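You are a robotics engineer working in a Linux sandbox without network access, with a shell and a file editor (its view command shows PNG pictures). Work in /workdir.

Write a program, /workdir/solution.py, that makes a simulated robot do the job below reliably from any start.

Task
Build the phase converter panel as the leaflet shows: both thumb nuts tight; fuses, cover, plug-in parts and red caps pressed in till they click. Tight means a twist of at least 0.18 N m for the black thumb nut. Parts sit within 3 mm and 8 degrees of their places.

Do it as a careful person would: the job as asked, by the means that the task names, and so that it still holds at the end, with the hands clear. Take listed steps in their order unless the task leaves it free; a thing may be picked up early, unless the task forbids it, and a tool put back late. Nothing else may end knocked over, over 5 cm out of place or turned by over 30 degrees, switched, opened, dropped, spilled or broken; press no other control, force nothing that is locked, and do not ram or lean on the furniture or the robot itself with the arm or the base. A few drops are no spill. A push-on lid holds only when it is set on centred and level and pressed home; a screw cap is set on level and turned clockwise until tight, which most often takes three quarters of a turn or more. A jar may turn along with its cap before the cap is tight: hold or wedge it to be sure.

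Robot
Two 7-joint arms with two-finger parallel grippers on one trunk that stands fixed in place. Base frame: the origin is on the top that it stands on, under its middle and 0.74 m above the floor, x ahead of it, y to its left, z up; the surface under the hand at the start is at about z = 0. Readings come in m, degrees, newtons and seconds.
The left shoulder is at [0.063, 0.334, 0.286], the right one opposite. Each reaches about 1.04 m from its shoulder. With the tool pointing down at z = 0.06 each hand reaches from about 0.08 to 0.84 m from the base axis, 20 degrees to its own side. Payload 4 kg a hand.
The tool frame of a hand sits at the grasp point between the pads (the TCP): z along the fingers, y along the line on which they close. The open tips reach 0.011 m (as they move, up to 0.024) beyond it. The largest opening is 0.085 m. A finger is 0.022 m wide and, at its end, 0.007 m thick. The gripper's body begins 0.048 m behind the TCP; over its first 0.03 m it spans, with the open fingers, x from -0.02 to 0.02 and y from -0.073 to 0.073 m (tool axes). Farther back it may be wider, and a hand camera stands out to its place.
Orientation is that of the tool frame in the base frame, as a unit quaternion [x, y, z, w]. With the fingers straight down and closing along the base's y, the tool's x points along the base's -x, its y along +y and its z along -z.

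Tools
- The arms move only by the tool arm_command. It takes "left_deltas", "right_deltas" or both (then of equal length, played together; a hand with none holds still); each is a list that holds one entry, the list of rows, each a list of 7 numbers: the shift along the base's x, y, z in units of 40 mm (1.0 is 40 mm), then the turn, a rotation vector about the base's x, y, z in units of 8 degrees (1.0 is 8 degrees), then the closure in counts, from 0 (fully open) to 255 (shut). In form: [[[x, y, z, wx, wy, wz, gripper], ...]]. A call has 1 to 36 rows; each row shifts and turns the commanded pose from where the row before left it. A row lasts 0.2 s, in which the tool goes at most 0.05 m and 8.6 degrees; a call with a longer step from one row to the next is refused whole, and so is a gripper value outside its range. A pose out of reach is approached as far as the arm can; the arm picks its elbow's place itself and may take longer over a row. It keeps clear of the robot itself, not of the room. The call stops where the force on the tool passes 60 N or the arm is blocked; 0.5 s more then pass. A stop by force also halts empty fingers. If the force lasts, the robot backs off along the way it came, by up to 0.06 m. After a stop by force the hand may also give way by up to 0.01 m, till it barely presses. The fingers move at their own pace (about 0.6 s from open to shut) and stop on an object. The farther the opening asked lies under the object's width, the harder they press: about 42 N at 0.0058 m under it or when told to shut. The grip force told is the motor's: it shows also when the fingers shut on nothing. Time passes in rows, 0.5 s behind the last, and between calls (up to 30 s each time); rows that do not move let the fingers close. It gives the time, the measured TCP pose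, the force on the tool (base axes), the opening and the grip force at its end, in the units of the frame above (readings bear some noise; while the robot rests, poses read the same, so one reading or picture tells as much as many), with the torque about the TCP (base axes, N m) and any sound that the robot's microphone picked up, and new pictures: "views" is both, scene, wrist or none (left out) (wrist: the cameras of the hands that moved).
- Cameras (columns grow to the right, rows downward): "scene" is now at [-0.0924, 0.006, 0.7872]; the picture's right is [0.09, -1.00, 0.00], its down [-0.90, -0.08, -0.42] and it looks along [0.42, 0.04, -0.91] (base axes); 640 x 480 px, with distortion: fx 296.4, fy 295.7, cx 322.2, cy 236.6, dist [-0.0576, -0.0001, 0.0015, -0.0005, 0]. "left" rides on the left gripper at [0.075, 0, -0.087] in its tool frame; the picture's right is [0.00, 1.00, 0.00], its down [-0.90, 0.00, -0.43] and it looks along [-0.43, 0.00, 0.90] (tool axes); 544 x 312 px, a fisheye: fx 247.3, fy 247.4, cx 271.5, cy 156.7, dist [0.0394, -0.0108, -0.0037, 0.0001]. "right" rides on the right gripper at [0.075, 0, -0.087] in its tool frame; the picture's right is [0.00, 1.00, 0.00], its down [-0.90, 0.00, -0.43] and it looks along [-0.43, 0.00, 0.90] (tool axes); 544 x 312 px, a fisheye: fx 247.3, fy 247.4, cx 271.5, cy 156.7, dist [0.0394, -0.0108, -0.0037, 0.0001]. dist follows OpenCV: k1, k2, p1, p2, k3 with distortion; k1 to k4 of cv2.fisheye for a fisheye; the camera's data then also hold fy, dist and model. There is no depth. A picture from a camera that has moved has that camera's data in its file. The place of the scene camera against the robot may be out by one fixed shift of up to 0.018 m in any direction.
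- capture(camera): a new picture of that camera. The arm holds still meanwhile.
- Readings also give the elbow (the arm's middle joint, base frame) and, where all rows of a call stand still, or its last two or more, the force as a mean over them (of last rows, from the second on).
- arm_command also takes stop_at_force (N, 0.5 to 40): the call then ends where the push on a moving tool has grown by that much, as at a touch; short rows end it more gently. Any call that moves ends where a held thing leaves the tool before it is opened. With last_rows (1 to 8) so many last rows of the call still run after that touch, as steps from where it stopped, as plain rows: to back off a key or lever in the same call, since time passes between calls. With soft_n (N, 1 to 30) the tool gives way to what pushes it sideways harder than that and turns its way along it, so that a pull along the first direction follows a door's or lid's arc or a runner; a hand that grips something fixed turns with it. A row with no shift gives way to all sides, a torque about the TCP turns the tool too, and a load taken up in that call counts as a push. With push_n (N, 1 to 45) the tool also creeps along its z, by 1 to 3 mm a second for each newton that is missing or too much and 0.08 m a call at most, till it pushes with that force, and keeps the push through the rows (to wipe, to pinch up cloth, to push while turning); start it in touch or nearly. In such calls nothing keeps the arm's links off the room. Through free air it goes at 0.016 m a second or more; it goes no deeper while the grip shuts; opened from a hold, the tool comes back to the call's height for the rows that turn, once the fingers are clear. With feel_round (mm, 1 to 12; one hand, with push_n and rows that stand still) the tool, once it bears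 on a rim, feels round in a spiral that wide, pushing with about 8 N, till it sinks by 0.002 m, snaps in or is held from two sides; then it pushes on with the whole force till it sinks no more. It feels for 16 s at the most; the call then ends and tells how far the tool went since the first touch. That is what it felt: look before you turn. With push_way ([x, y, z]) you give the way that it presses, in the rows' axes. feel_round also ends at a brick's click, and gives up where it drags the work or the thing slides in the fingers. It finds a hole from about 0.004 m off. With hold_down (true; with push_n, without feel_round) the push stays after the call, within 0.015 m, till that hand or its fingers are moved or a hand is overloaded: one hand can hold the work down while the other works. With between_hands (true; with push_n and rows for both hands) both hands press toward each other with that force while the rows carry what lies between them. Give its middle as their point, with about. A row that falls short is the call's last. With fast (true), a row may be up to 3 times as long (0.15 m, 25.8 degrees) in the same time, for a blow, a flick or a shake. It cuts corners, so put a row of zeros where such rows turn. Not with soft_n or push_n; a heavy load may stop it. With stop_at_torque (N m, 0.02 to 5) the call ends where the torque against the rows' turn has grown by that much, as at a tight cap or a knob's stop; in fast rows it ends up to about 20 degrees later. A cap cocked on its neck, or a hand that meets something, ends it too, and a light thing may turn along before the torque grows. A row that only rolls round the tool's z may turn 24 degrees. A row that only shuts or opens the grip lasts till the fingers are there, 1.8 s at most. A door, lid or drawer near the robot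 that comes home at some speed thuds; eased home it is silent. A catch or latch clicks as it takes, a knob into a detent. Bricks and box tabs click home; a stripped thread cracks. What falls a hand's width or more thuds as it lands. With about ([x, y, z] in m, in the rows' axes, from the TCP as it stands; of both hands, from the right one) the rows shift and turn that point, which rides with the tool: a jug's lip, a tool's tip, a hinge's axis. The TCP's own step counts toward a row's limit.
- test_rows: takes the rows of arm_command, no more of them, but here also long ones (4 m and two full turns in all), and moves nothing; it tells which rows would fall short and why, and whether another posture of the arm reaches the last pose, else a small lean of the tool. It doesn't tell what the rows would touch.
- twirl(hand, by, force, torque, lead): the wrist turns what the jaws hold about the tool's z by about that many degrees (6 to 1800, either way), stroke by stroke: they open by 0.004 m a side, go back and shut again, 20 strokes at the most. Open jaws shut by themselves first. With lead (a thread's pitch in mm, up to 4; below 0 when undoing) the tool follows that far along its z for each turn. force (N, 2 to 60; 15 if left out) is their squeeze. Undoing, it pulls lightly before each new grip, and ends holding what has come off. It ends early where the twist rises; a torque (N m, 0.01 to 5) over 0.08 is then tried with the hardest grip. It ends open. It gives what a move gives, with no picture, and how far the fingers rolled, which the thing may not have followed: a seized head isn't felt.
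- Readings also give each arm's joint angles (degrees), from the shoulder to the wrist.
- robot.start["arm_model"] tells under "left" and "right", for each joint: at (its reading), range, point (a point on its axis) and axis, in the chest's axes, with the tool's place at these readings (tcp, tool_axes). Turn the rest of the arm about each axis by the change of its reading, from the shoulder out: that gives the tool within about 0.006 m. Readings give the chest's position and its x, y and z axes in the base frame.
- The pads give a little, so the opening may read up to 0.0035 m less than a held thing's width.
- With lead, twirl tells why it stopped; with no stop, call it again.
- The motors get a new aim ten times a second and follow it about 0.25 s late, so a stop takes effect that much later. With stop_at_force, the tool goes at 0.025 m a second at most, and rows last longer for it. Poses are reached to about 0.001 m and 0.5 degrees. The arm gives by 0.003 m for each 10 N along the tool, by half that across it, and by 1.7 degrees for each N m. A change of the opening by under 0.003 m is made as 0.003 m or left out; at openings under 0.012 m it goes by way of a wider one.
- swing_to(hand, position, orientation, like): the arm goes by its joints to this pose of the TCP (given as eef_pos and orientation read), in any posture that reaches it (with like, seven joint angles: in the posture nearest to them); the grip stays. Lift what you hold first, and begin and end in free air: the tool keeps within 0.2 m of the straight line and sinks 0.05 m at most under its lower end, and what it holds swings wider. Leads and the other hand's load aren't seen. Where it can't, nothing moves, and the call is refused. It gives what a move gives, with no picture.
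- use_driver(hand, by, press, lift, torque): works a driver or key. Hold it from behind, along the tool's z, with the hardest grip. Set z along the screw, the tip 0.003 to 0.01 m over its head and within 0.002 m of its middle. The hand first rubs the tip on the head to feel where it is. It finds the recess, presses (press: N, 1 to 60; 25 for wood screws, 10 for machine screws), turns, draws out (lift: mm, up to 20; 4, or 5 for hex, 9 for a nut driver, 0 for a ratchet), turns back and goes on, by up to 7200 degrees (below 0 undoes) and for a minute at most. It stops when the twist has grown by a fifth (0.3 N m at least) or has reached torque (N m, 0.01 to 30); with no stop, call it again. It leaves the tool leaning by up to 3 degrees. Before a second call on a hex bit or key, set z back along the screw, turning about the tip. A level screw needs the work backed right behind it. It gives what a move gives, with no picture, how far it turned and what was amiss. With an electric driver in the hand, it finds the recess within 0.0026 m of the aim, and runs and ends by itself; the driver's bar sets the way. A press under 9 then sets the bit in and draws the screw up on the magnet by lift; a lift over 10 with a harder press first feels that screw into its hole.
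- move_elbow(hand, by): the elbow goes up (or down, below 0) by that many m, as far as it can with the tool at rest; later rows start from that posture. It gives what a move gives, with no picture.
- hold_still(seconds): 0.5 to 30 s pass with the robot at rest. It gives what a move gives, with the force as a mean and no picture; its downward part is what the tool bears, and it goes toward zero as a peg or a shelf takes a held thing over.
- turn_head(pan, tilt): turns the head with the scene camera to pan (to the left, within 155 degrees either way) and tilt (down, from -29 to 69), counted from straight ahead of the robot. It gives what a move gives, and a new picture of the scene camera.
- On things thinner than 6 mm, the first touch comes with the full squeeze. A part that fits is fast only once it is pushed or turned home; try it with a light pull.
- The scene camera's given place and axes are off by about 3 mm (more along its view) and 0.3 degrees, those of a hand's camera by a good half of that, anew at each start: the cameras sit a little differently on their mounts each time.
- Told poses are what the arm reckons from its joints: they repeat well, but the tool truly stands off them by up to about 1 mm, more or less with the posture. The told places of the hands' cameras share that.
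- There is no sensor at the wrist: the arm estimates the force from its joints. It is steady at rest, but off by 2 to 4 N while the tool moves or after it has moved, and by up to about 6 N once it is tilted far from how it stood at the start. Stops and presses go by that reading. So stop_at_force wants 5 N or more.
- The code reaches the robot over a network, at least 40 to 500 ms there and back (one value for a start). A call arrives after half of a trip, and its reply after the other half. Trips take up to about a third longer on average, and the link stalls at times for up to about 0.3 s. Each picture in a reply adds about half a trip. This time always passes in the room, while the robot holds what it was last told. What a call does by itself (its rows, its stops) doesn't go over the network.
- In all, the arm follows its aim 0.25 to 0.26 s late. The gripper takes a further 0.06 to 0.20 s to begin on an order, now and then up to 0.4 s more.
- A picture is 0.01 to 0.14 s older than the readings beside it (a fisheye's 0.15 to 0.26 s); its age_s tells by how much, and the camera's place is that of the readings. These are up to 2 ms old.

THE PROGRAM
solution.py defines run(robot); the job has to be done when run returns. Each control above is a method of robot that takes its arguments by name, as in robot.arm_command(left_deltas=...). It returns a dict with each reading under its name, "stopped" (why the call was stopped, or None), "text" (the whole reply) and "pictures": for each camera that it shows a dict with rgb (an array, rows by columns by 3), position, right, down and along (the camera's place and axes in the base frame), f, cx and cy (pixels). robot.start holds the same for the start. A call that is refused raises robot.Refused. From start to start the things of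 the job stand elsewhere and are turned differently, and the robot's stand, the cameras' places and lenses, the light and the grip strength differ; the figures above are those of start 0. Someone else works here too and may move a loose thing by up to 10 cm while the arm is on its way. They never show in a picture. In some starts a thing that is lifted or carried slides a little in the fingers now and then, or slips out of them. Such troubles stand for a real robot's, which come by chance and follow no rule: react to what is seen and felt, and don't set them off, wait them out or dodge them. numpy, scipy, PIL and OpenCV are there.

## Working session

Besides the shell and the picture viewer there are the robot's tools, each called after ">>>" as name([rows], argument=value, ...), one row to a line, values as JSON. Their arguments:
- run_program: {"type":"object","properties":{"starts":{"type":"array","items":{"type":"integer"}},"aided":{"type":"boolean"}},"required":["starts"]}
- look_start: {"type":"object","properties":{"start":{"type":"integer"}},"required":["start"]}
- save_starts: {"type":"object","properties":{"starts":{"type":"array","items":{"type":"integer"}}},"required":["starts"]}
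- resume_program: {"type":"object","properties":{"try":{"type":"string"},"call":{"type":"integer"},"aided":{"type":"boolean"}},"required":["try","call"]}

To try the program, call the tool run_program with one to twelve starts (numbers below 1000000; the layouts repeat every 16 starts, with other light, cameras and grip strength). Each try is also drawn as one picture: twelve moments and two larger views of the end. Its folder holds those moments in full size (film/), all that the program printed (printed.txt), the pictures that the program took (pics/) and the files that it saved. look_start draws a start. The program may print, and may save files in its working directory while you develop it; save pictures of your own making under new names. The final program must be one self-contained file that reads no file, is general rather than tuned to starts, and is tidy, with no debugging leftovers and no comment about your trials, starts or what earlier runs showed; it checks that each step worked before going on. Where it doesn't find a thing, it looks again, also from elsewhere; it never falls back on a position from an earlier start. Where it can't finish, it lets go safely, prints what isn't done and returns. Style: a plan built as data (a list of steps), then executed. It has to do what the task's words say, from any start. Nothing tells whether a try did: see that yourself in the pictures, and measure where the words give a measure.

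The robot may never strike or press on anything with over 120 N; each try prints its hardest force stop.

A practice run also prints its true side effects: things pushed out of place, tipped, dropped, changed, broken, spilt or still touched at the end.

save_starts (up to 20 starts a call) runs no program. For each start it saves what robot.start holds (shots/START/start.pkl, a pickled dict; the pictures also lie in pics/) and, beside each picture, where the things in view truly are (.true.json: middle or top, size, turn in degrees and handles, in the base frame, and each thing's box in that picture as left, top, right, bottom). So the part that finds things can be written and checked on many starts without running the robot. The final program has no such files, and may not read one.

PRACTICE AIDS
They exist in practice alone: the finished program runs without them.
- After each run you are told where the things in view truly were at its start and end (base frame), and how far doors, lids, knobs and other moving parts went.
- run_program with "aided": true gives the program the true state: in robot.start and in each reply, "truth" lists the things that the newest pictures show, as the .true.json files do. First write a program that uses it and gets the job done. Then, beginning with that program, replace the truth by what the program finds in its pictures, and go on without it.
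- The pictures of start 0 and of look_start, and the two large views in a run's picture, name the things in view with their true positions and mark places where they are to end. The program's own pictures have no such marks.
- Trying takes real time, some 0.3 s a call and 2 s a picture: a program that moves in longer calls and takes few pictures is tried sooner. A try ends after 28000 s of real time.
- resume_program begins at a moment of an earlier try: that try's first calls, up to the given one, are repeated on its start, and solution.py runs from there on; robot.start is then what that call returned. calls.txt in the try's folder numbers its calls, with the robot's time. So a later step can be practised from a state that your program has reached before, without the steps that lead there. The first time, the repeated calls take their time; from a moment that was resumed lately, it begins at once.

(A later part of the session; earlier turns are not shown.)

View /workdir/runs/017_start19/film.png

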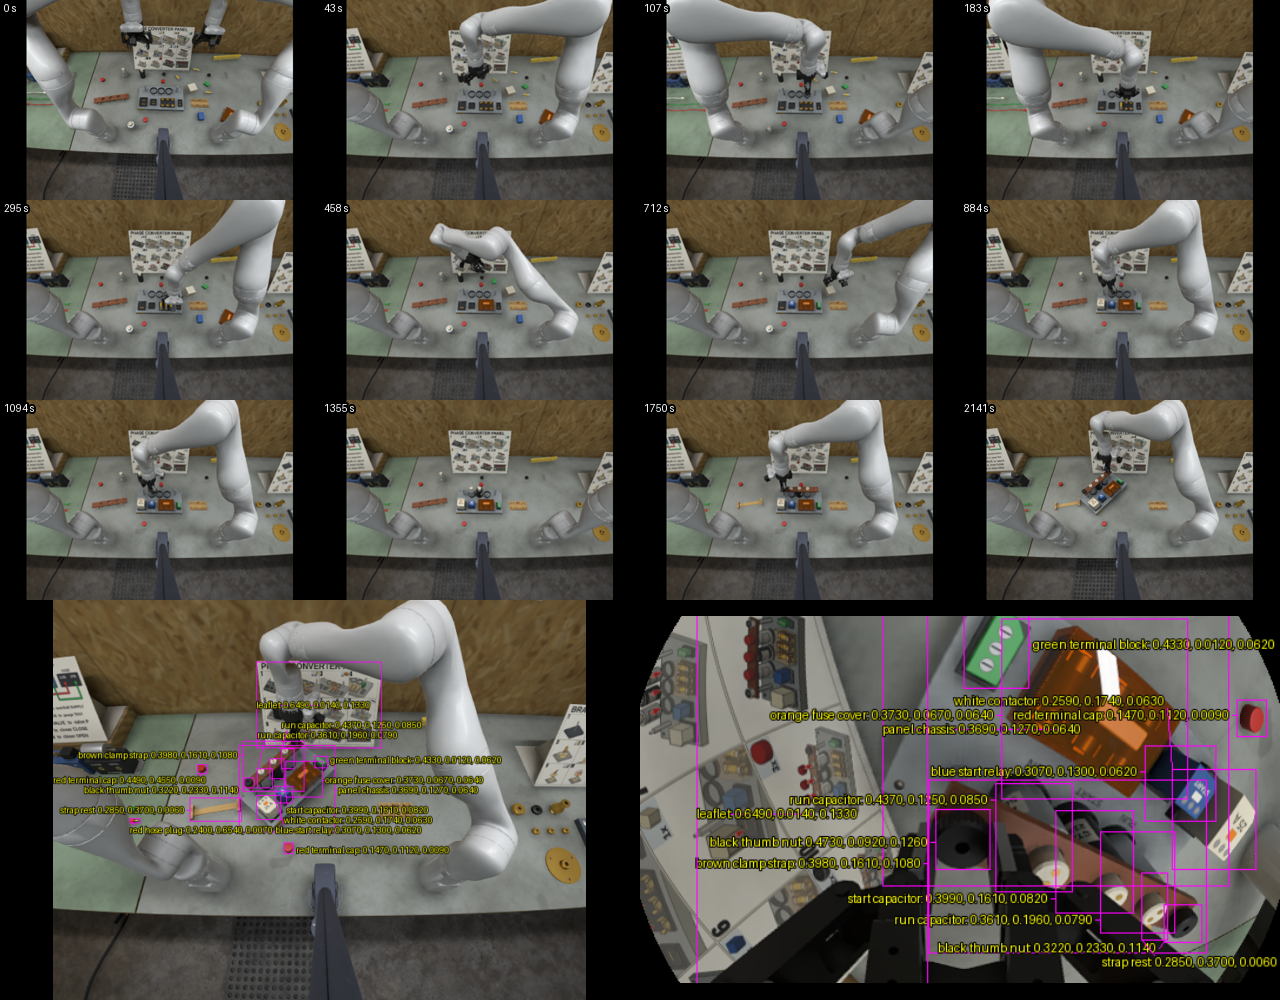

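```bash
cd /workdir; ls; wc -l src/*.py; ls runs | tail -20; cat mk.sh; cat dev/rl.py; cat dev/dbg.py
```

```text
dev
mk.sh
pics
runs
shots
solution.py
src
start0
   103 src/a_base.py
   170 src/b_camera.py
   158 src/c_solids.py
   245 src/d_models.py
   161 src/e_fit.py
    84 src/f_kinematics.py
   130 src/g_find.py
   286 src/h_world.py
   150 src/i_space.py
   148 src/j_routes.py
   182 src/k_rig.py
   207 src/l_scout.py
   283 src/m_builder.py
    40 src/n_plan.py
  2347 total
002_start3
003_start3
004_start3
005_start3
006_start3
007_start13
008_start0
009_start8
010_start8
011_start8
012_start8
013_start11
014_start11
015_start1
016_start3
017_start19
017_start2
017_start8
#!/bin/bash
cd /workdir; cat src/*.py "$@" > solution.py; python -c "import ast;ast.parse(open('solution.py').read())"
"""replay helpers: pictures of a run with their snapshots"""
from lib import *
KN={k.name:k for k in (FUSE,COVER,BLOCK,RELAY,CONTACTOR,RUN_CAPACITOR,START_CAPACITOR,STRAP,NUT,CAP)}
class Run:
    def __init__(s,n):
        s.dir=sorted(glob.glob(f'/workdir/runs/{int(n):03d}_*'))[0]; s.start=int(s.dir.split('start')[-1])
        s.snaps=pickle.load(open(s.dir+'/snaps.pkl','rb'))
        s.files=sorted([f for f in glob.glob(s.dir+'/pics/*.png') if not os.path.basename(f).startswith('000_')],key=lambda f:int(os.path.basename(f).split('_')[0]))
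        assert len(s.files)==len(s.snaps),(len(s.files),len(s.snaps))
    def at(s,n): return min(range(len(s.snaps)),key=lambda i:abs(s.snaps[i]['n']-n))
    def pic(s,i,load=True):
        d=s.snaps[i]; p=Picture(cam.load(s.files[i]),balls=d['balls']); p.pose=d['pose']; p.told=d['told']; p.n=d['n']; p.side=d['side']
        if d['tool'] is not None:
            p.tool=d['tool']; p.hands=[(hand_shadow(d['width']),p.tool)]
            if d['load'] and load: p.hands.append((KN[d['load'][0]].body,p.tool@d['load'][1]))
        return p
    def world(s,i):
        d=s.snaps[i]; w=World(PARTS); w.wall,w.leaflet,w.chassis=d['wall'],d['leaflet'],d['chassis']
        w.seated=[(KN[k],P) for k,P in d['seated']]; w.loose=[Thing(KN[l[0]],l[1],l[2],() if l[-1] is not False else [l[1]]) for l in d['loose']]
        w.ground=cv2.imdecode(d['ground'],0).astype(int); return w
def raw(p,k=1,flip=True):
    im=cv2.resize(p.rgb,None,fx=k,fy=k,interpolation=cv2.INTER_CUBIC).clip(0,255).astype(np.uint8)
    return np.ascontiguousarray(im[::-1,::-1]) if p.fisheye and flip else im
def label(im,t):
    cv2.putText(im,str(t),(4,14),0,0.5,(255,255,0),1,cv2.LINE_AA); return im
def crop(p,c,half=70,k=3):
    u,v=p.project(np.array(c,float)); M=np.array([[k,0,k*(half-u)],[0,k,k*(half-v)]],float)
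    im=cv2.warpAffine(p.rgb,M,(int(2*half*k),)*2,flags=cv2.INTER_CUBIC).clip(0,255).astype(np.uint8)
    return np.ascontiguousarray(im[::-1,::-1]) if p.fisheye else im


# ---- development wrapper ----
import pickle, time as _time, traceback, builtins
_KN={k.name:k for k in (FUSE,COVER,BLOCK,RELAY,CONTACTOR,RUN_CAPACITOR,START_CAPACITOR,STRAP,NUT,CAP)}
_B=[None]; _snaps=[]; _log=open('log.txt','w'); _n=[0]; _fits=[]; _t0=_time.time()
def _r(v,k=1): return str(np.round(v,k).tolist()).replace('.0,',',').replace('.0]',']').replace(' ','')
def _say(*a):
    print(f'[{_n[0]}|{_B[0].rig.readings["time"]:.0f}]' if _B[0] else '',*a,file=_log,flush=True)
def _wrap(owner,name,after=None,before=None):
    f=owner[name] if isinstance(owner,dict) else getattr(owner,name)
    def g(*a,**k):
        m=before(*a,**k) if before else None
        r=f(*a,**k)
        if after: after(r,m,*a,**k)
        return r
    if isinstance(owner,dict): owner[name]=g
    else: setattr(owner,name,g)
def _pd(a,b): return f'd{_r((spot(b)-spot(a))/MM)} r{_r(turn_between(a,b))}'
def _ps(k,P): return f'{k.name[:9]} {_r(carry(P,k.middle)/MM,0)} up{k.up_at(P).astype(int).tolist()} z{bearing(P[:3,2]):.0f}'
def _called(r,m,s,name,**k):
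    _n[0]+=1
    if r.get('stopped') or r.get('heard') or 'fall short' in r['text']: _say('   !',name,str(r.get('stopped'))[:110].replace('the force on the tool changed by as much as was asked; the commanded pose now l','TOUCH'),r.get('heard'),r['text'][r['text'].find('would fall short'):][:200] if 'would fall short' in r['text'] else '')
_wrap(Rig,'call',_called)
def _snap(p,m,h,*a):
    w=_B[0].world; ld=getattr(h,'load',None)
    _snaps.append(dict(n=_n[0],side=getattr(h,'side','scene'),pose=p.pose,told=p.told,tool=getattr(p,'tool',None),width=getattr(h,'width',None),balls=p.balls,load=ld and (ld.thing.kind.name,ld.held),wall=w.wall,leaflet=w.leaflet,chassis=w.chassis,seated=[(k.name,s) for k,s in w.seated],loose=[(t.kind.name,t.pose,t.blur,t.sure) for t in w.loose],ground=cv2.imencode('.png',w.ground.astype(np.uint8))[1],truth=_B[0].rig.readings.get('truth'),postures={s:x.posture for s,x in _B[0].hands.items()}))
_wrap(Hand,'look',_snap); _wrap(Scout,'look_from_head',_snap)
_wrap(globals(),'fit_pose',lambda r,m,*a,**k:_fits.append(r))
_wrap(globals(),'fit_mounts',lambda r,m,S,P:_say('mounts',len(S),[(_r(spot(M)/MM),_r(turn_between(np.eye(4),M),2)) for M in r[0].values()],_r(spot(r[1])/MM),round(bearing(r[1][:3,0]),2),round(r[2],2)))
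_wrap(World,'fit_chassis',lambda r,m,w,p,play:_say('  chassis',f'{r.score:.2f}/{r.weight:.0f}' if r else [round(f.score,2) for f in _fits[-5:]],_pd(w.chassis,r.pose) if r and w.chassis is not None else ''))
def _seen(r,m,w,p):
    ch=['-'+_ps(t.kind,t.pose) for t in m if t not in w.loose]+[('+' if t.sure else '?')+_ps(t.kind,t.pose) for t in w.loose if t not in m]+['~'+_ps(t.kind,t.pose) for t in w.loose if t in m and length(t.middle-m[t])>.008]
    if ch: _say('  see',' | '.join(ch))
_wrap(World,'see',_seen,lambda w,p:{t:t.middle for t in w.loose})
def _near(k,x):
    T=[t for t in _B[0].rig.readings.get('truth') or [] if length(np.array(t['centre'])-x)<.04]
    return [(t['name'][:12],_r((np.array(t['centre'])-x)/MM,0),t['tilt']) for t in T]
_wrap(World,'measure',lambda r,m,w,t,p,*a:_say('  measure',r,_ps(t.kind,t.pose),'moved',_r((t.middle-m[0])/MM),'best %.2f/%.0f of %d'%(*max(((f.score,f.weight) for f in _fits[m[1]:]),key=lambda s:s[1]*(s[0]-.4),default=(0,0)),len(_fits)-m[1]),'doubts',len(t.doubts),_near(t.kind,t.middle)),lambda w,t,p,*a:(t.middle,len(_fits)))
_wrap(World,'in_hand',lambda r,m,w,k,held,p:_say('  in hand %.2f/%.0f'%(_fits[-1].score,_fits[-1].weight),_pd(held@shift(*k.middle),inverse(p.tool)@_fits[-1].pose@shift(*k.middle))))
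_wrap(World,'shows_seated',lambda r,m,w,k,seat,p:_say('  seated',r,'%.2f/%.0f'%(_fits[-1].score,_fits[-1].weight),_pd(w.chassis@seat,_fits[-1].pose)))
_wrap(Scout,'travel',None,lambda s,st:_say(' travel',st.side,_r(spot(st.way[0])/MM,0),'lean',round(lean_of(st.way[0])),'q',_r(st.posture,0),'cost',round(st.cost,1)))
_wrap(Builder,'next_move',lambda r,m,s,t,seat:_say(' plan',t.kind.name[:9],r and (r.take.side,round(lean_of(r.take.way[-1])),_r(r.take.cost),'seat' if r.seats else _ps(t.kind,r.place)),'%.1fs'%(_time.time()-m)),lambda *a:_time.time())
_wrap(Builder,'go_down',lambda r,m,s,h,way,f:_say('  down',r,_pd(way[-1],h.pose),'F',_r(h.push)))
_wrap(Builder,'take',lambda r,m,s,h,t,mv:_say('  took',round(h.width/MM,1),round(mv.hold.width/MM,1)))
_wrap(Hand,'feel_in',lambda r,m,h,f:_say('  FEEL',_pd(m,h.pose),h.push),lambda h,f:h.pose)
_wrap(Hand,'twirl',lambda r,m,h,f:_say('  twirl',r,_pd(m,h.pose),h.rig.readings.get('fingers rolled'),_r(h.posture,0)),lambda h,f:h.pose)
_tr=[]
_wrap(Hand,'move',lambda r,m,h,*a,**k:_tr.append((h.pose[2,3],h.push)))
_wrap(globals(),'push',lambda r,m,h,lowest:_say('  push',h.clicked,' '.join('%.1f:%.0f'%((z-lowest)/MM-2.5,f) for z,f in _tr[m-1:])),lambda *a:len(_tr))
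_wrap(Scout,'look_around',None,lambda s,p:_say(' search',_r(p/MM,0)))
_wrap(Builder,'carry_out',None,lambda s,st:_say('==',st.words,'%.0fs'%(_time.time()-_t0)))
_init=Scout.__init__
def _i(s,*a): _init(s,*a); _B[0]=s
Scout.__init__=_i
_short=[]
def print(*a,**k):
    if 'file' in k: return builtins.print(*a,**k)
    _say('##',*a)
    if not a[0].startswith('Done'): _short.append(f'[{_n[0]}] '+a[0][:110])
_run=run
def run(robot):
    try: _run(robot)
    except Exception: _say(traceback.format_exc()); _short.append(traceback.format_exc()[-600:])
    pickle.dump(_snaps,open('snaps.pkl','wb'))
    builtins.print(f'seated {len(_B[0].world.seated)}, {len(_snaps)} pictures, {_time.time()-_t0:.0f}s real, cpu {_time.process_time():.0f}s',*_short,sep='\n')
```

```bash
cd /workdir; cat src/m_builder.py src/n_plan.py
```

```text
# ---------------------------------------------------------------------------------------------
# Taking the parts and setting them in
# ---------------------------------------------------------------------------------------------

MOST_ROUNDS, MOST_SETBACKS = 70, 12
MOST_PUSH = 46  # newtons
TIGHT = 0.25  # newton metres


@dataclass
class Step:
    words: str
    kind: Kind
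    seat: np.ndarray  # the part's pose on the chassis
    meets: float  # how far above its seat the part first bears on something when it is well aimed
    fasten: callable


class Builder(Scout):
    def carry_out(self, step):
        setbacks, self.blocked, self.visited = 0, [], []
        for _ in range(MOST_ROUNDS):
            try:
                self.recover()
                if self.advance(step):
                    return
            except Setback as setback:
                print(f"Trying again: {setback}.")
                if isinstance(setback, Slip):
                    self.world.lose(setback.thing, setback.place)
                    self.fallen.append(setback.place)
                setbacks += 1
                if setbacks == MOST_SETBACKS:
                    raise Unfinished(str(setback)) from setback
        raise Unfinished(f"no way was found with the {step.kind.name}")

    def recover(self):
        """Gets the hands up and empty, and looks where something fell."""
        for hand in self.hands.values():
            hand.rise()
            if hand.load:
                self.put_down(hand)
        while self.fallen:
            self.look_around(self.fallen.pop())

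    def advance(self, step):
        """Makes the next look or move that a step needs; tells whether the step is done."""
        things = self.find(step.kind)
        for thing in things:
            if thing.doubts or thing.misses or not thing.sure:
                self.inspect(thing)
                return False
            move = self.next_move(thing, self.world.chassis @ step.seat)
            if move:
                break
            if not thing.pictures:
                self.inspect(thing)
                return False
        else:
            thing, move = self.clearing_move(things[0])
        hand = self.hands[move.take.side]
        if not self.is_poised(thing, move.take):
            self.note_visit(move.take)
            self.go_to(move.take)
            hand.open_to(FULL_OPENING)
            self.examine(hand, thing)
            return False
        self.take(hand, thing, move)
        if move.seats:
            self.install(hand, step, inverse(self.world.chassis) @ move.place)
        else:
            self.put_down(hand, move.place)
        return move.seats

    def note_visit(self, stance):
        """A stance that is come to time and again without taking the part is given up."""
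        visit = stance.side, stance.way[-1]
        if sum(side == visit[0] and close_to(tool, visit[1], 0.015, 12) for side, tool in self.visited) >= 3:
            self.blocked.append(visit)
        self.visited.append(visit)

    def is_near(self, stance):
        hand = self.hands[stance.side]
        return close_to(hand.pose, stance.way[0], 0.04, 20) and np.abs(hand.posture - stance.posture).max() < 40

    def is_poised(self, thing, stance):
        return self.poised == (stance.side, thing) and self.is_near(stance)

    def next_move(self, thing, seat):
        """The first move that brings a part to its seat or, with no seat, out of the way."""
        def surcharge(side, tool, at_hand):
            if not at_hand:
                return np.inf if self.is_blocked(side, tool) else 0
            turning = length(turn_between(self.hands[side].pose, tool))
            return self.is_parked(side) + (3 * (turning > 12) if self.poised == (side, thing) else 3) + turning / 400

        staging = staging_places(self.world, thing, thing.kind.ups)
        for lowest_clutter in (0.0, 0.03):
            spaces = {side: self.space(side, thing, lowest_clutter) for side in SIDES}
            move = Router(spaces, thing, staging, seat, surcharge).first_move()
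            if move:
                return move
        return None

    def clearing_move(self, thing):
        """A neighbour that may be in the way of a part, and the move that takes it away."""
        near = cKDTree(carry(thing.pose, thing.kind.points))
        gaps = {other: near.query(carry(other.pose, other.kind.points))[0].min()
                for other in self.world.loose if other is not thing}
        for other in sorted(gaps, key=gaps.get):
            move = gaps[other] < 0.06 and self.next_move(other, None)
            if move:
                return other, move
        self.blocked.clear()
        thing.pictures.clear()
        raise Setback(f"no hand can get at the {thing.kind.name}")

    def go_down(self, hand, way, force):
        """Follows a way down till something is touched; tells whether that happened."""
        if not hand.reaches(way):
            self.blocked.append((hand.side, way[-1]))
            raise Setback(f"the {hand.side} arm cannot follow the way down")
        hand.move(way[0])
        hand.gate, self.poised = way[0], None
        return bool(hand.move(*way[1:], stop_at_force=force))

    def take(self, hand, thing, move):
        width, tool = move.hold.width, move.take.way[-1]
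        hand.open_to(width + SPARE)
        if self.go_down(hand, move.take.way, 10) and length(spot(hand.pose) - spot(tool)) > 2.5 * MM:
            self.blocked.append((hand.side, tool))
            thing.blur = 0.01
            raise Setback(f"the fingers met something on their way to the {thing.kind.name}")
        held = shift(z=spot(inverse(hand.pose) @ tool)[2]) @ move.held
        hand.open_to(0)
        if abs(hand.width - width + MM) > 3.5 * MM:
            hand.open_to(width + SPARE)
            thing.misses, thing.blur = thing.misses + 1, 0.01
            raise Setback(f"the fingers did not close on the {thing.kind.name} as they should")
        self.world.loose.remove(thing)
        hand.load = Load(thing, width, held)
        hand.rise()

    def look_past_load(self, hand):
        """Sees how the load sits in the fingers; gives the picture with the load marked as in the way."""
        picture, load = hand.look(), hand.load
        load.held = self.world.in_hand(load.thing.kind, load.held, picture)
        picture.hands.append((load.thing.kind.body, picture.tool @ load.held))
        return picture

    def put_down(self, hand, place=None):
        """Sets the load down on the bare bench: in the given pose if that can be done."""
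        load, looked = hand.load, False
        for _ in range(6):
            place, stance = self.place_for(hand, place)
            if looked and self.is_near(stance):
                break
            self.go_to(stance)
            self.world.see(self.look_past_load(hand))
            looked = True
        else:
            raise Setback(f"there is no place for the {load.thing.kind.name}")
        self.go_down(hand, [*stance.way[:-1], shift(z=-1.5 * MM) @ stance.way[-1]], 7)
        thing = hand.let_go().thing
        thing.pose, thing.blur, thing.pictures = place, 4 * MM, []
        self.world.loose.append(thing)
        hand.rise()

    def place_for(self, hand, wish):
        """A pose in which a hand can leave its load, and the stance for that."""
        load, kind = hand.load, hand.load.thing.kind
        places, costs = staging_places(self.world, load.thing, kind.ups)
        choices = [(cost, place @ spin) for place, cost in zip(places, costs) for spin in kind.turns]
        choices = [(cost + lean_of(place @ inverse(load.held)) / 25, place) for cost, place in choices]
        if wish is not None:
            choices.append((-1, wish))
        space = self.space(hand.side)
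        for _, place in sorted(choices, key=lambda choice: choice[0]):
            tool = place @ inverse(load.held)
            if lean_of(tool) < MOST_LEAN + 8 and abs(tool[2, 1]) < 0.2 and not self.is_blocked(hand.side, tool):
                stance = stance_at(space, kind, place, tool, load.width, False)
                block = box_around(kind.points) + [[2 * MM], [-2 * MM]]
                if stance and (stance.cost < 3 or place is wish) and space.hand_gap(place, block) > 6 * MM:
                    return place, stance
        raise Setback(f"there is no place for the {kind.name}")

    def line_up(self, hand, seat):
        """Brings the load over its seat and takes aim by a look from there; gives the way down."""
        load, looked = hand.load, False
        for _ in range(5):
            place = self.world.chassis @ seat
            tool = place @ inverse(load.held)
            stance = stance_at(self.space(hand.side), load.thing.kind, place, tool, load.width, True)
            if lean_of(tool) > 10 or stance is None:
                raise Setback(f"the {load.thing.kind.name} cannot be set in as it is held")
            if looked and close_to(hand.pose, stance.way[0], 0.015, 12):
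                return stance.way
            self.go_to(stance)
            picture = self.look_past_load(hand)
            fit = self.world.fit_chassis(picture, (2, 2, 0, 0, 0, 0.7))
            looked = fit is not None
            if looked:
                self.world.chassis = fit.pose
                self.world.see(picture)
            else:
                self.overlook()
        raise Setback("the chassis does not show where it should be")

    def enter(self, hand, step, seat):
        """Lowers the load into the mouth of its seat; gives the tool's pose once it is home."""
        for _ in range(3):
            way = self.line_up(hand, seat)
            hand.note_rest()
            tool, mouth = way[-1], way[-1][2, 3] + step.meets + 2 * MM
            self.go_down(hand, [way[0], shift(z=0.03) @ tool, shift(z=-4 * MM) @ tool], 8)
            if hand.pose[2, 3] > mouth and not hand.clicked:
                hand.feel_in(12)
            if hand.pose[2, 3] < mouth or hand.clicked:
                return tool
            hand.rise()
        raise Setback(f"the {step.kind.name} does not go into its place")

    def install(self, hand, step, seat):
        tool = self.enter(hand, step, seat)
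        thing = hand.load.thing
        thing.pose, thing.blur, thing.pictures = self.world.chassis @ seat, 5 * MM, []
        fast = step.fasten(hand, tool, thing)
        hand.rise()
        picture = hand.look()
        if not (fast and self.world.shows_seated(step.kind, seat, picture)):
            self.world.loose.append(thing)
            raise Setback(f"the {step.kind.name} is not fast in its place")
        self.world.seated.append((step.kind, seat))
        self.world.see(picture)

    def withdraw(self):
        """Leaves nothing in the hands, and takes them clear of the work."""
        for _ in range(3):
            with suppress(Setback):
                self.fallen.clear()
                self.recover()
                for side in SIDES:
                    self.park(side)
                return


def push(hand, lowest):
    """Pushes down in short steps till a click is heard, but no lower than some height."""
    while not hand.clicked and hand.push < MOST_PUSH and hand.pose[2, 3] > lowest:
        if hand.move(shift(z=-2.5 * MM) @ hand.aim) or hand.aim[2, 3] < lowest - 0.03:
            break


def press_till_click(hand, tool, thing):
    """Presses the load home; should it slide in the fingers, their tips press on its top."""
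    push(hand, tool[2, 3] - 2.5 * MM)
    if not hand.clicked and hand.pose[2, 3] > tool[2, 3] + 2 * MM:
        hand.feel_in(MOST_PUSH - 6)
    hand.let_go()
    if not hand.clicked:
        top = carry(thing.pose, thing.kind.points)[:, 2].max() + tip_reach(0)
        tool = shift(*thing.middle[:2], top) @ hand_down(bearing(-tool[:3, 0]))
        hand.move(shift(z=0.03) @ hand.aim, shift(z=0.022) @ tool)
        hand.open_to(0)
        hand.move(shift(z=-3 * MM) @ tool, stop_at_force=8)
        push(hand, top - 3 * MM)
    return hand.clicked


def leave_standing(hand, tool, _thing):
    down = hand.pose[2, 3] - tool[2, 3] < 2.5 * MM
    hand.let_go()
    return down


def screw_tight(hand, tool, _thing):
    """Runs the nut down its stud; it is tight only if it has come all the way down."""
    hand.move(shift(z=-1.5 * MM) @ hand.aim)
    tight = any(hand.twirl(TIGHT) for _ in range(6))
    hand.gate = shift(z=0.045) @ hand.aim
    return tight and hand.pose[2, 3] - tool[2, 3] < 3 * MM


# ---------------------------------------------------------------------------------------------
# The job, in the leaflet's order.  Seats are given in mm on the chassis.
# ---------------------------------------------------------------------------------------------

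def seat_at(x, y, z):
    return shift(x * MM, y * MM, z * MM)


LYING = turn(z=90) @ turn(y=-90)

PLAN = [
    Step("press in the first fuse", FUSE, seat_at(12, -40, 50) @ LYING, 7 * MM, press_till_click),
    Step("press in the second fuse", FUSE, seat_at(44, -40, 50) @ LYING, 7 * MM, press_till_click),
    Step("press in the third fuse", FUSE, seat_at(76, -40, 50) @ LYING, 7 * MM, press_till_click),
    Step("press on the fuse cover", COVER, seat_at(44, -40, 30), 3 * MM, press_till_click),
    Step("plug in the terminal block", BLOCK, seat_at(125, -40, 33), 5 * MM, press_till_click),
    Step("plug in the relay", RELAY, seat_at(-48, -40, 33), 5 * MM, press_till_click),
    Step("plug in the contactor", CONTACTOR, seat_at(-112, -40, 33), 5 * MM, press_till_click),
    Step("stand the first run capacitor in its ring", RUN_CAPACITOR, seat_at(-52, 46, 30), 0, leave_standing),
    Step("stand the start capacitor in its ring", START_CAPACITOR, seat_at(0, 46, 30), 0, leave_standing),
    Step("stand the second run capacitor in its ring", RUN_CAPACITOR, seat_at(52, 46, 30), 0, leave_standing),
    Step("lay the strap over the capacitors", STRAP, seat_at(0, 46, 96), 0, leave_standing),
    Step("screw the first thumb nut tight", NUT, seat_at(-104, 46, 104), 6 * MM, screw_tight),
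    Step("screw the second thumb nut tight", NUT, seat_at(104, 46, 104), 6 * MM, screw_tight),
    Step("press on the first red cap", CAP, seat_at(-52, 46, 105.5), 10 * MM, press_till_click),
    Step("press on the second red cap", CAP, seat_at(0, 46, 105.5), 10 * MM, press_till_click),
    Step("press on the third red cap", CAP, seat_at(52, 46, 105.5), 10 * MM, press_till_click),
]


def run(robot):
    builder, left = Builder(robot, [step.kind for step in PLAN]), list(PLAN)
    try:
        builder.start()
        while left:
            builder.carry_out(left[0])
            print(f"Done: {left.pop(0).words}.")
    except Unfinished as reason:
        print(f"Stopped, because {reason}. Not done: {'; '.join(step.words for step in left)}.")
    builder.withdraw()
```

```bash
cd /workdir; cat src/a_base.py src/k_rig.py src/l_scout.py
```

```text
"""Builds the phase converter panel as its leaflet shows.

The parts are found by their colours and measured by fitting solid models to the edges in the
hand cameras' pictures.  The job is the list PLAN at the end of this file: each step takes one
part, sets it in its place on the chassis, makes it fast and checks the result.

Lengths are in metres and angles in degrees.  A pose is a 4 x 4 matrix in the base frame.
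"""

from contextlib import suppress
from copy import copy
from dataclasses import dataclass, replace
from functools import cached_property

import cv2
import numpy as np
from scipy.optimize import least_squares
from scipy.spatial import cKDTree
from scipy.spatial.transform import Rotation

MM = 0.001
UP = np.array([0.0, 0.0, 1.0])


class Setback(Exception):
    """A step did not go as meant; it may be tried again after a new look."""


class Unfinished(Exception):
    """The job cannot be taken any further."""


# ---------------------------------------------------------------------------------------------
# Poses
# ---------------------------------------------------------------------------------------------

def shift(x=0.0, y=0.0, z=0.0):
    pose = np.eye(4)
    pose[:3, 3] = x, y, z
    return pose


def turn(x=0.0, y=0.0, z=0.0):
    """The turn by a rotation vector."""
    pose = np.eye(4)
    pose[:3, :3] = Rotation.from_rotvec([x, y, z], degrees=True).as_matrix()
    return pose


def inverse(pose):
    back = np.eye(4)
    back[:3, :3] = pose[:3, :3].T
    back[:3, 3] = -pose[:3, :3].T @ pose[:3, 3]
    return back


def carry(pose, points):
    return np.asarray(points, float) @ pose[:3, :3].T + pose[:3, 3]


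def spot(pose):
    return pose[:3, 3]


def turn_between(first, second):
    """The rotation vector, in base axes, that takes the first pose's axes to the second's."""
    return Rotation.from_matrix(second[:3, :3] @ first[:3, :3].T).as_rotvec(degrees=True)


def length(vectors):
    return np.linalg.norm(vectors, axis=-1)


def unit(vectors):
    return vectors / np.maximum(length(vectors), 1e-12)[..., None]


def angle_between(first, second):
    return np.degrees(np.arccos(np.clip(unit(first) @ unit(second), -1, 1)))


def bearing(vector):
    return np.degrees(np.arctan2(vector[1], vector[0]))


def wrapped(angle):
    return (angle + 180) % 360 - 180


def levelled(pose):
    """The pose of a thing that stands on the bench, without the errors in its height and tilt."""
    return shift(*spot(pose)[:2]) @ turn(z=bearing(pose[:3, 0]))


def hand_down(heading, lean=0.0):
    """A tool that points down and whose camera looks toward the heading; a lean tips it ahead."""
    return turn(z=heading) @ turn(y=180 - lean)


def twisted(pose, twist, frame):
    """The pose moved by a small shift (m) and turn (radians), given in the axes of a frame."""
    step = shift(*twist[:3]) @ turn(*np.degrees(twist[3:]))
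    return frame @ step @ inverse(frame) @ pose
# ---------------------------------------------------------------------------------------------
# The robot
# ---------------------------------------------------------------------------------------------

ROW_SHIFT, ROW_TURN, MOST_ROWS = 0.04, 8.0, 36
SHUT = 255.0


@dataclass
class Load:
    thing: Thing
    width: float
    held: np.ndarray  # the part's pose in the tool's frame


class Slip(Setback):
    """A part has left the fingers."""

    def __init__(self, thing, place):
        super().__init__(f"the {thing.kind.name} slipped out of the fingers")
        self.thing, self.place = thing, place


class Rig:
    """The robot's calls, its latest readings and its hands."""

    def __init__(self, robot):
        self.robot, self.readings = robot, dict(robot.start)
        self.hands = {side: Hand(self, side) for side in SIDES}

    def call(self, name, **arguments):
        try:
            reply = getattr(self.robot, name)(**arguments)
        except self.robot.Refused as refusal:
            raise Setback(f"the robot refused a call: {refusal}") from refusal
        self.readings.update(reply)
        return reply

    def balls(self):
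        """Balls that take in the robot as it stands."""
        arms = np.concatenate([whole_arm(hand.side, hand.posture) for hand in self.hands.values()])
        return np.concatenate([TRUNK_BALLS, arms + [0, 0, 0, 0.012]])

    def look_from_head(self, pan, tilt):
        reply = self.call("turn_head", pan=pan, tilt=tilt)
        return Picture(reply["pictures"]["scene"], balls=self.balls())


class Hand:
    def __init__(self, rig, side):
        self.rig, self.side = rig, side
        self.aim, self.closure = self.pose, 0.0  # what it was last told
        self.mount = np.eye(4)  # where its camera truly is, from where it is said to be
        self.load = None
        self.gate = None  # while it is down among the things: the pose from which it went down
        self.note_rest()

    def note_rest(self):
        """From now on the push is counted from the present force, and a click is listened for."""
        self.resting_force, self.clicked = self._reading("wrist_force"), False

    def _reading(self, name):
        return np.array(self.rig.readings[f"{self.side}_{name}"], float)

    @property
    def pose(self):
        pose = shift(*self._reading("eef_pos"))
        pose[:3, :3] = Rotation.from_quat(self._reading("orientation")).as_matrix()
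        return pose

    @property
    def posture(self):
        return self._reading("joint angles") * JOINT_SIGNS[self.side]

    @property
    def width(self):
        return float(self._reading("width"))

    @property
    def push(self):
        return (self._reading("wrist_force") - self.resting_force)[2]

    def boxes(self):
        """The room that the hand takes with what it holds."""
        boxes = hand_boxes(self.width, self.width)
        if self.load:
            boxes = np.concatenate([boxes, box_around(carry(self.load.held, self.load.thing.kind.points))])
        return boxes

    def _call(self, name, **arguments):
        reply = self.rig.call(name, **arguments)
        self.clicked |= any(sound in str(reply.get("heard")) for sound in ("snap", "click"))
        if reply["stopped"]:
            self.aim = self.pose
        if self.load and ("left the tool" in str(reply["stopped"]) or self.width < self.load.width - 7 * MM):
            load, self.load = self.load, None
            raise Slip(load.thing, spot(self.pose))
        return reply

    def _rows(self, poses, step=ROW_SHIFT):
        rows = []
        for start, end in zip([self.aim, *poses], poses):
            offset, spin = spot(end) - spot(start), turn_between(start, end)
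            count = int(max(length(offset) / step, length(spin) / ROW_TURN)) + 1
            rows += [[*(offset / count / ROW_SHIFT).tolist(), *(spin / count / ROW_TURN).tolist(), self.closure]] * count
        return rows

    def _play(self, rows, name="arm_command", **options):
        return self._call(name, **{f"{self.side}_deltas": [rows]}, **options)

    def _still(self, count=1):
        return [[0.0] * 6 + [self.closure]] * count

    def reaches(self, poses):
        """Whether the arm can follow some poses from where it is."""
        return "fall short" not in self._play(self._rows(poses), "test_rows")["text"]

    def move(self, *poses, **options):
        """Goes through some poses in straight lines; gives why it stopped on the way, or None."""
        rows = self._rows(poses) + self._still()
        self.aim = poses[-1]
        for first in range(0, len(rows), MOST_ROWS):
            stopped = self._play(rows[first:first + MOST_ROWS], **options)["stopped"]
            if stopped:
                return stopped
        return None

    def check_arrival(self, pose):
        if length(spot(self.pose) - spot(pose)) > 3 * MM or length(turn_between(self.pose, pose)) > 2:
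            self.aim = self.pose
            raise Setback(f"the {self.side} hand did not get where it was sent")

    def swing(self, tool, posture):
        like = (posture * JOINT_SIGNS[self.side]).tolist()
        quaternion = Rotation.from_matrix(tool[:3, :3]).as_quat().tolist()
        if not self._call("swing_to", hand=self.side, position=spot(tool).tolist(), orientation=quaternion,
                          like=like)["stopped"]:
            self.aim = tool

    def rise(self):
        """Goes back up the way that it came down."""
        if self.gate is not None:
            lift = np.clip(self.gate[2, 3] - self.aim[2, 3], 0, 0.025)
            self.move(shift(z=lift) @ self.aim, self.gate)
            self.gate = None

    def open_to(self, width):
        closure = float(np.clip(SHUT * (1 - width / FULL_OPENING), 0, SHUT))
        if closure != self.closure:
            self.closure = closure
            self._play(self._still())

    def let_go(self):
        """Opens the fingers a little around the load, and gives the load."""
        load, self.load = self.load, None
        self.move(self.pose)
        self.open_to(load.width + SPARE)
        return load

    def feel_in(self, force):
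        """Feels round for the opening under the load, and pushes it in."""
        self.move(self.pose)
        self._play(self._still(2), push_n=force, feel_round=4)
        self.aim = self.pose

    def twirl(self, torque):
        """Turns a nut on for a while; tells whether it has come tight."""
        self.load = None
        stopped = self._call("twirl", hand=self.side, by=1800, force=25, torque=torque, lead=1.0)["stopped"]
        self.aim, self.closure = self.pose, SHUT * (1 - self.width / FULL_OPENING)
        return "torque asked" in str(stopped)

    def look(self):
        """A picture from the hand's camera, taken at rest."""
        picture = Picture(self._play(self._still(), views="wrist")["pictures"][self.side], balls=self.rig.balls())
        tool = picture.told @ inverse(CAMERA_MOUNT)
        tool[:3, 3] = spot(self.pose)
        picture.tool, picture.told = tool, tool @ CAMERA_MOUNT
        picture.pose, picture.hands = picture.told @ self.mount, [(hand_shadow(self.width), tool)]
        return picture


# ---------------------------------------------------------------------------------------------
# Getting about and finding the parts.  One arm works at a time; the other waits out to its side.
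# ---------------------------------------------------------------------------------------------

HEAD_VIEWS = (0, 62), (35, 55), (-35, 55)


def close_to(first, second, distance, angle):
    return length(spot(first) - spot(second)) < distance and length(turn_between(first, second)) < angle


class Scout:
    def __init__(self, robot, parts):
        self.rig, self.world = Rig(robot), World(parts)
        self.hands = self.rig.hands
        self.parks = {}
        self.head_error = np.eye(4)
        self.blocked = []  # (side, tool) that turned out not to work
        self.fallen = []  # places at which something fell and that have not been looked at since
        self.poised = None  # (side, thing) while a hand is where it has just measured a thing

    def space(self, side, without=None, lowest_clutter=0.0):
        """What an arm has to keep clear of once the other is parked."""
        other = self.parks[OTHER[side]]
        return Space(self.world, side, whole_arm(other.side, other.posture), without, lowest_clutter)

    def is_parked(self, side):
        return close_to(self.hands[side].pose, self.parks[side].way[0], 0.02, 10)

    def is_blocked(self, side, tool):
        return any(side == other and close_to(tool, pose, 0.015, 12) for other, pose in self.blocked)

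    def travel(self, stance):
        """Swings an arm to the first pose of a stance."""
        hand, other = self.hands[stance.side], self.hands[OTHER[stance.side]]
        self.poised = None
        try:
            space = Space(self.world, hand.side, whole_arm(other.side, other.posture))
            path = space.path(hand.posture, stance.posture, hand.boxes())
            if path is None:
                raise Setback(f"the {hand.side} arm has no free way")
            stops = [stop for leg in zip([hand.posture, *path], path) for stop in hops(hand.side, *leg)]
            for stop in stops[:-1]:
                hand.swing(arm_at(hand.side, stop)[0], stop)
            hand.swing(stance.way[0], stance.posture)
            hand.check_arrival(stance.way[0])
        except Slip:
            raise
        except Setback:
            self.blocked.append((stance.side, stance.way[-1]))
            raise

    def park(self, side):
        if not self.is_parked(side):
            self.travel(self.parks[side])

    def go_to(self, stance):
        self.park(OTHER[stance.side])
        self.travel(stance)

    def choose_parks(self):
        for side, sign in SIDES.items():
            space = Space(self.world, side, column_balls(OTHER[side]))
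            tools = [shift(*shoulder(side)[:2], 0.38) @ turn(z=sign * azimuth) @ shift(0.32) @ hand_down(-90 * sign)
                     for azimuth in (80, 100, 60, 120, 40)]
            stances = [space.stance([tool], hand_boxes(0, FULL_OPENING), roomy=FAR_ENOUGH) for tool in tools]
            self.parks[side] = min(filter(None, stances), key=lambda stance: round(stance.cost))

    def best_view(self, point, facing=UP, sides=SIDES, distance=0.24, margin=0.06):
        """A stance from which a hand's camera sees a point, if possible from the way that it faces."""
        choices = []
        for tool in viewpoints(point, distance):
            toward = spot(tool @ CAMERA_MOUNT) - point
            cost = angle_between(toward, facing) / 12 + lean_of(tool) / 25 + 20 * length(toward)
            choices += [(cost + 2 * self.is_parked(side), side, tool) for side in sides]
        spaces, best = {side: self.space(side) for side in sides}, None
        for cost, side, tool in sorted(choices, key=lambda choice: choice[0]):
            if best and cost >= best.cost:
                break
            if spaces[side].in_sight(spot(tool @ CAMERA_MOUNT), point, margin) and not self.is_blocked(side, tool):
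                stance = spaces[side].stance([tool], hand_boxes(0, FULL_OPENING), roomy=0.03)
                if stance:
                    stance.cost += cost + np.abs(stance.posture - self.hands[side].posture).max() / 150
                    best = stance if not best or stance.cost < best.cost else best
        return best

    def view(self, point, *how, **more):
        """Sends an empty hand to look at a point, and gives that hand."""
        stance = self.best_view(point, *how, **more)
        if stance is None:
            raise Setback("no hand can get a view of the place")
        self.go_to(stance)
        self.hands[stance.side].open_to(FULL_OPENING)
        return self.hands[stance.side]

    def look_from_head(self, pan, tilt):
        picture = self.rig.look_from_head(pan, tilt)
        picture.pose = self.head_error @ picture.told
        return picture

    def overlook(self):
        """Finds the chassis from the head; gives the picture and the pose as that shows it."""
        for pan, tilt in HEAD_VIEWS:
            picture = self.look_from_head(pan, tilt)
            fit = self.world.fit_chassis(picture, (8, 8, 10, 0, 0, 3))
            if fit:
                self.world.chassis = levelled(fit.pose)
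                return picture, fit.pose
        raise Setback("the chassis is not to be seen")

    def start(self):
        for _ in range(3):
            try:
                return self.get_ready()
            except Setback as setback:
                print(f"Trying again: {setback}.")
        raise Unfinished("the chassis could not be measured")

    def get_ready(self):
        """Finds the bench's layout, and how the cameras truly sit."""
        self.world.see_room(self.look_from_head(*HEAD_VIEWS[0]))
        self.choose_parks()
        for side in sorted(SIDES, key=lambda side: -SIDES[side] * self.hands[side].pose[1, 3]):
            self.park(side)
        overview, seen = self.overlook()
        self.world.see_room(overview)
        pictures = self.calibrate()
        error = spot(self.world.chassis) - spot(seen)
        if length(error) < 0.035:
            self.head_error = shift(*error) @ self.head_error
        overview = overview.from_place(self.head_error @ overview.told)
        self.world.see_room(overview)
        for picture in overview, *pictures:
            self.world.see(picture)

    def calibrate(self):
        """Each hand looks at the chassis from three sides; gives the pictures."""
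        sightings, pictures = [], []
        for side in sorted(SIDES, key=lambda side: SIDES[side] * self.world.chassis[1, 3]):
            for heading in (20, 140, 260):
                with suppress(Setback):
                    facing = carry(turn(z=heading), [0.45, 0, 1])
                    hand = self.view(spot(self.world.chassis) + 0.04 * Z, facing, [side], 0.28, 0.09)
                    picture = hand.look()
                    fit = self.world.fit_chassis(picture, (6, 6, 4, 1, 1, 2))
                    pictures.append((hand, picture))
                    if fit:
                        self.world.chassis = levelled(fit.pose)
                        sightings.append((side, picture.told, inverse(picture.pose @ inverse(picture.told)) @ fit.pose))
        if len(sightings) < 2:
            raise Setback("the hands' cameras did not see the chassis")
        mounts, self.world.chassis, disagreement = fit_mounts(sightings, self.world.chassis)
        if disagreement > 2.5:
            raise Setback("the views of the chassis disagree")
        for side, mount in mounts.items():
            self.hands[side].mount = mount
        return [picture.from_place(picture.told @ hand.mount) for hand, picture in pictures]

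    def look_around(self, place):
        self.world.searched |= length(CELLS[..., :2] - place[:2]) < 0.05
        self.world.see(self.view(place * [1, 1, 0], distance=0.3).look())

    def find(self, kind):
        """The parts of a kind that are known, the likeliest first; searches the bench if there is none."""
        world = self.world
        for sweep in range(3):
            while not world.all_of(kind) and (place := world.next_search()) is not None:
                with suppress(Setback):
                    self.look_around(place)
            if not world.all_of(kind):
                for side in SIDES:
                    self.park(side)
                world.mistakes.clear()
                world.half_width = 0.62 + 0.05 * sweep
                world.see(self.look_from_head(*HEAD_VIEWS[sweep]))
                world.searched[:] = False
            if world.all_of(kind):
                return sorted(world.all_of(kind), key=lambda thing: (
                    not thing.sure, thing.misses, not thing.pictures, length(thing.middle - spot(world.chassis))))
        raise Unfinished(f"the {kind.name} is not to be found")

    def examine(self, hand, thing):
        """Measures a part from where a hand is."""
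        picture = hand.look()
        self.world.see(picture)
        if thing not in self.world.loose:
            return
        if self.world.measure(thing, picture):
            self.poised, thing.misses = (hand.side, thing), 0
            return
        thing.misses, thing.blur = thing.misses + 1, 0.01
        if thing.misses > 1 + thing.sure:
            self.world.mistakes.append((thing.kind, thing.middle))
            self.world.lose(thing, thing.middle)

    def inspect(self, thing):
        """Looks at a part from a new side: where its label may be, if it has one."""
        seen_from = [spot(picture.pose) - thing.middle for picture in thing.pictures]
        faces = [face for face in thing.doubts
                 if face[2] > -0.5 and all(angle_between(face, way) > 62 for way in seen_from)]
        if thing.doubts and thing.pictures and (not faces or len(thing.pictures) > 3):
            thing.doubts = []
            return
        facing = faces[0] + 0.8 * Z if faces else carry(turn(z=130 * thing.misses), [0.4, 0, 1])
        self.examine(self.view(thing.middle, facing, margin=thing.kind.radius + 0.012), thing)
```

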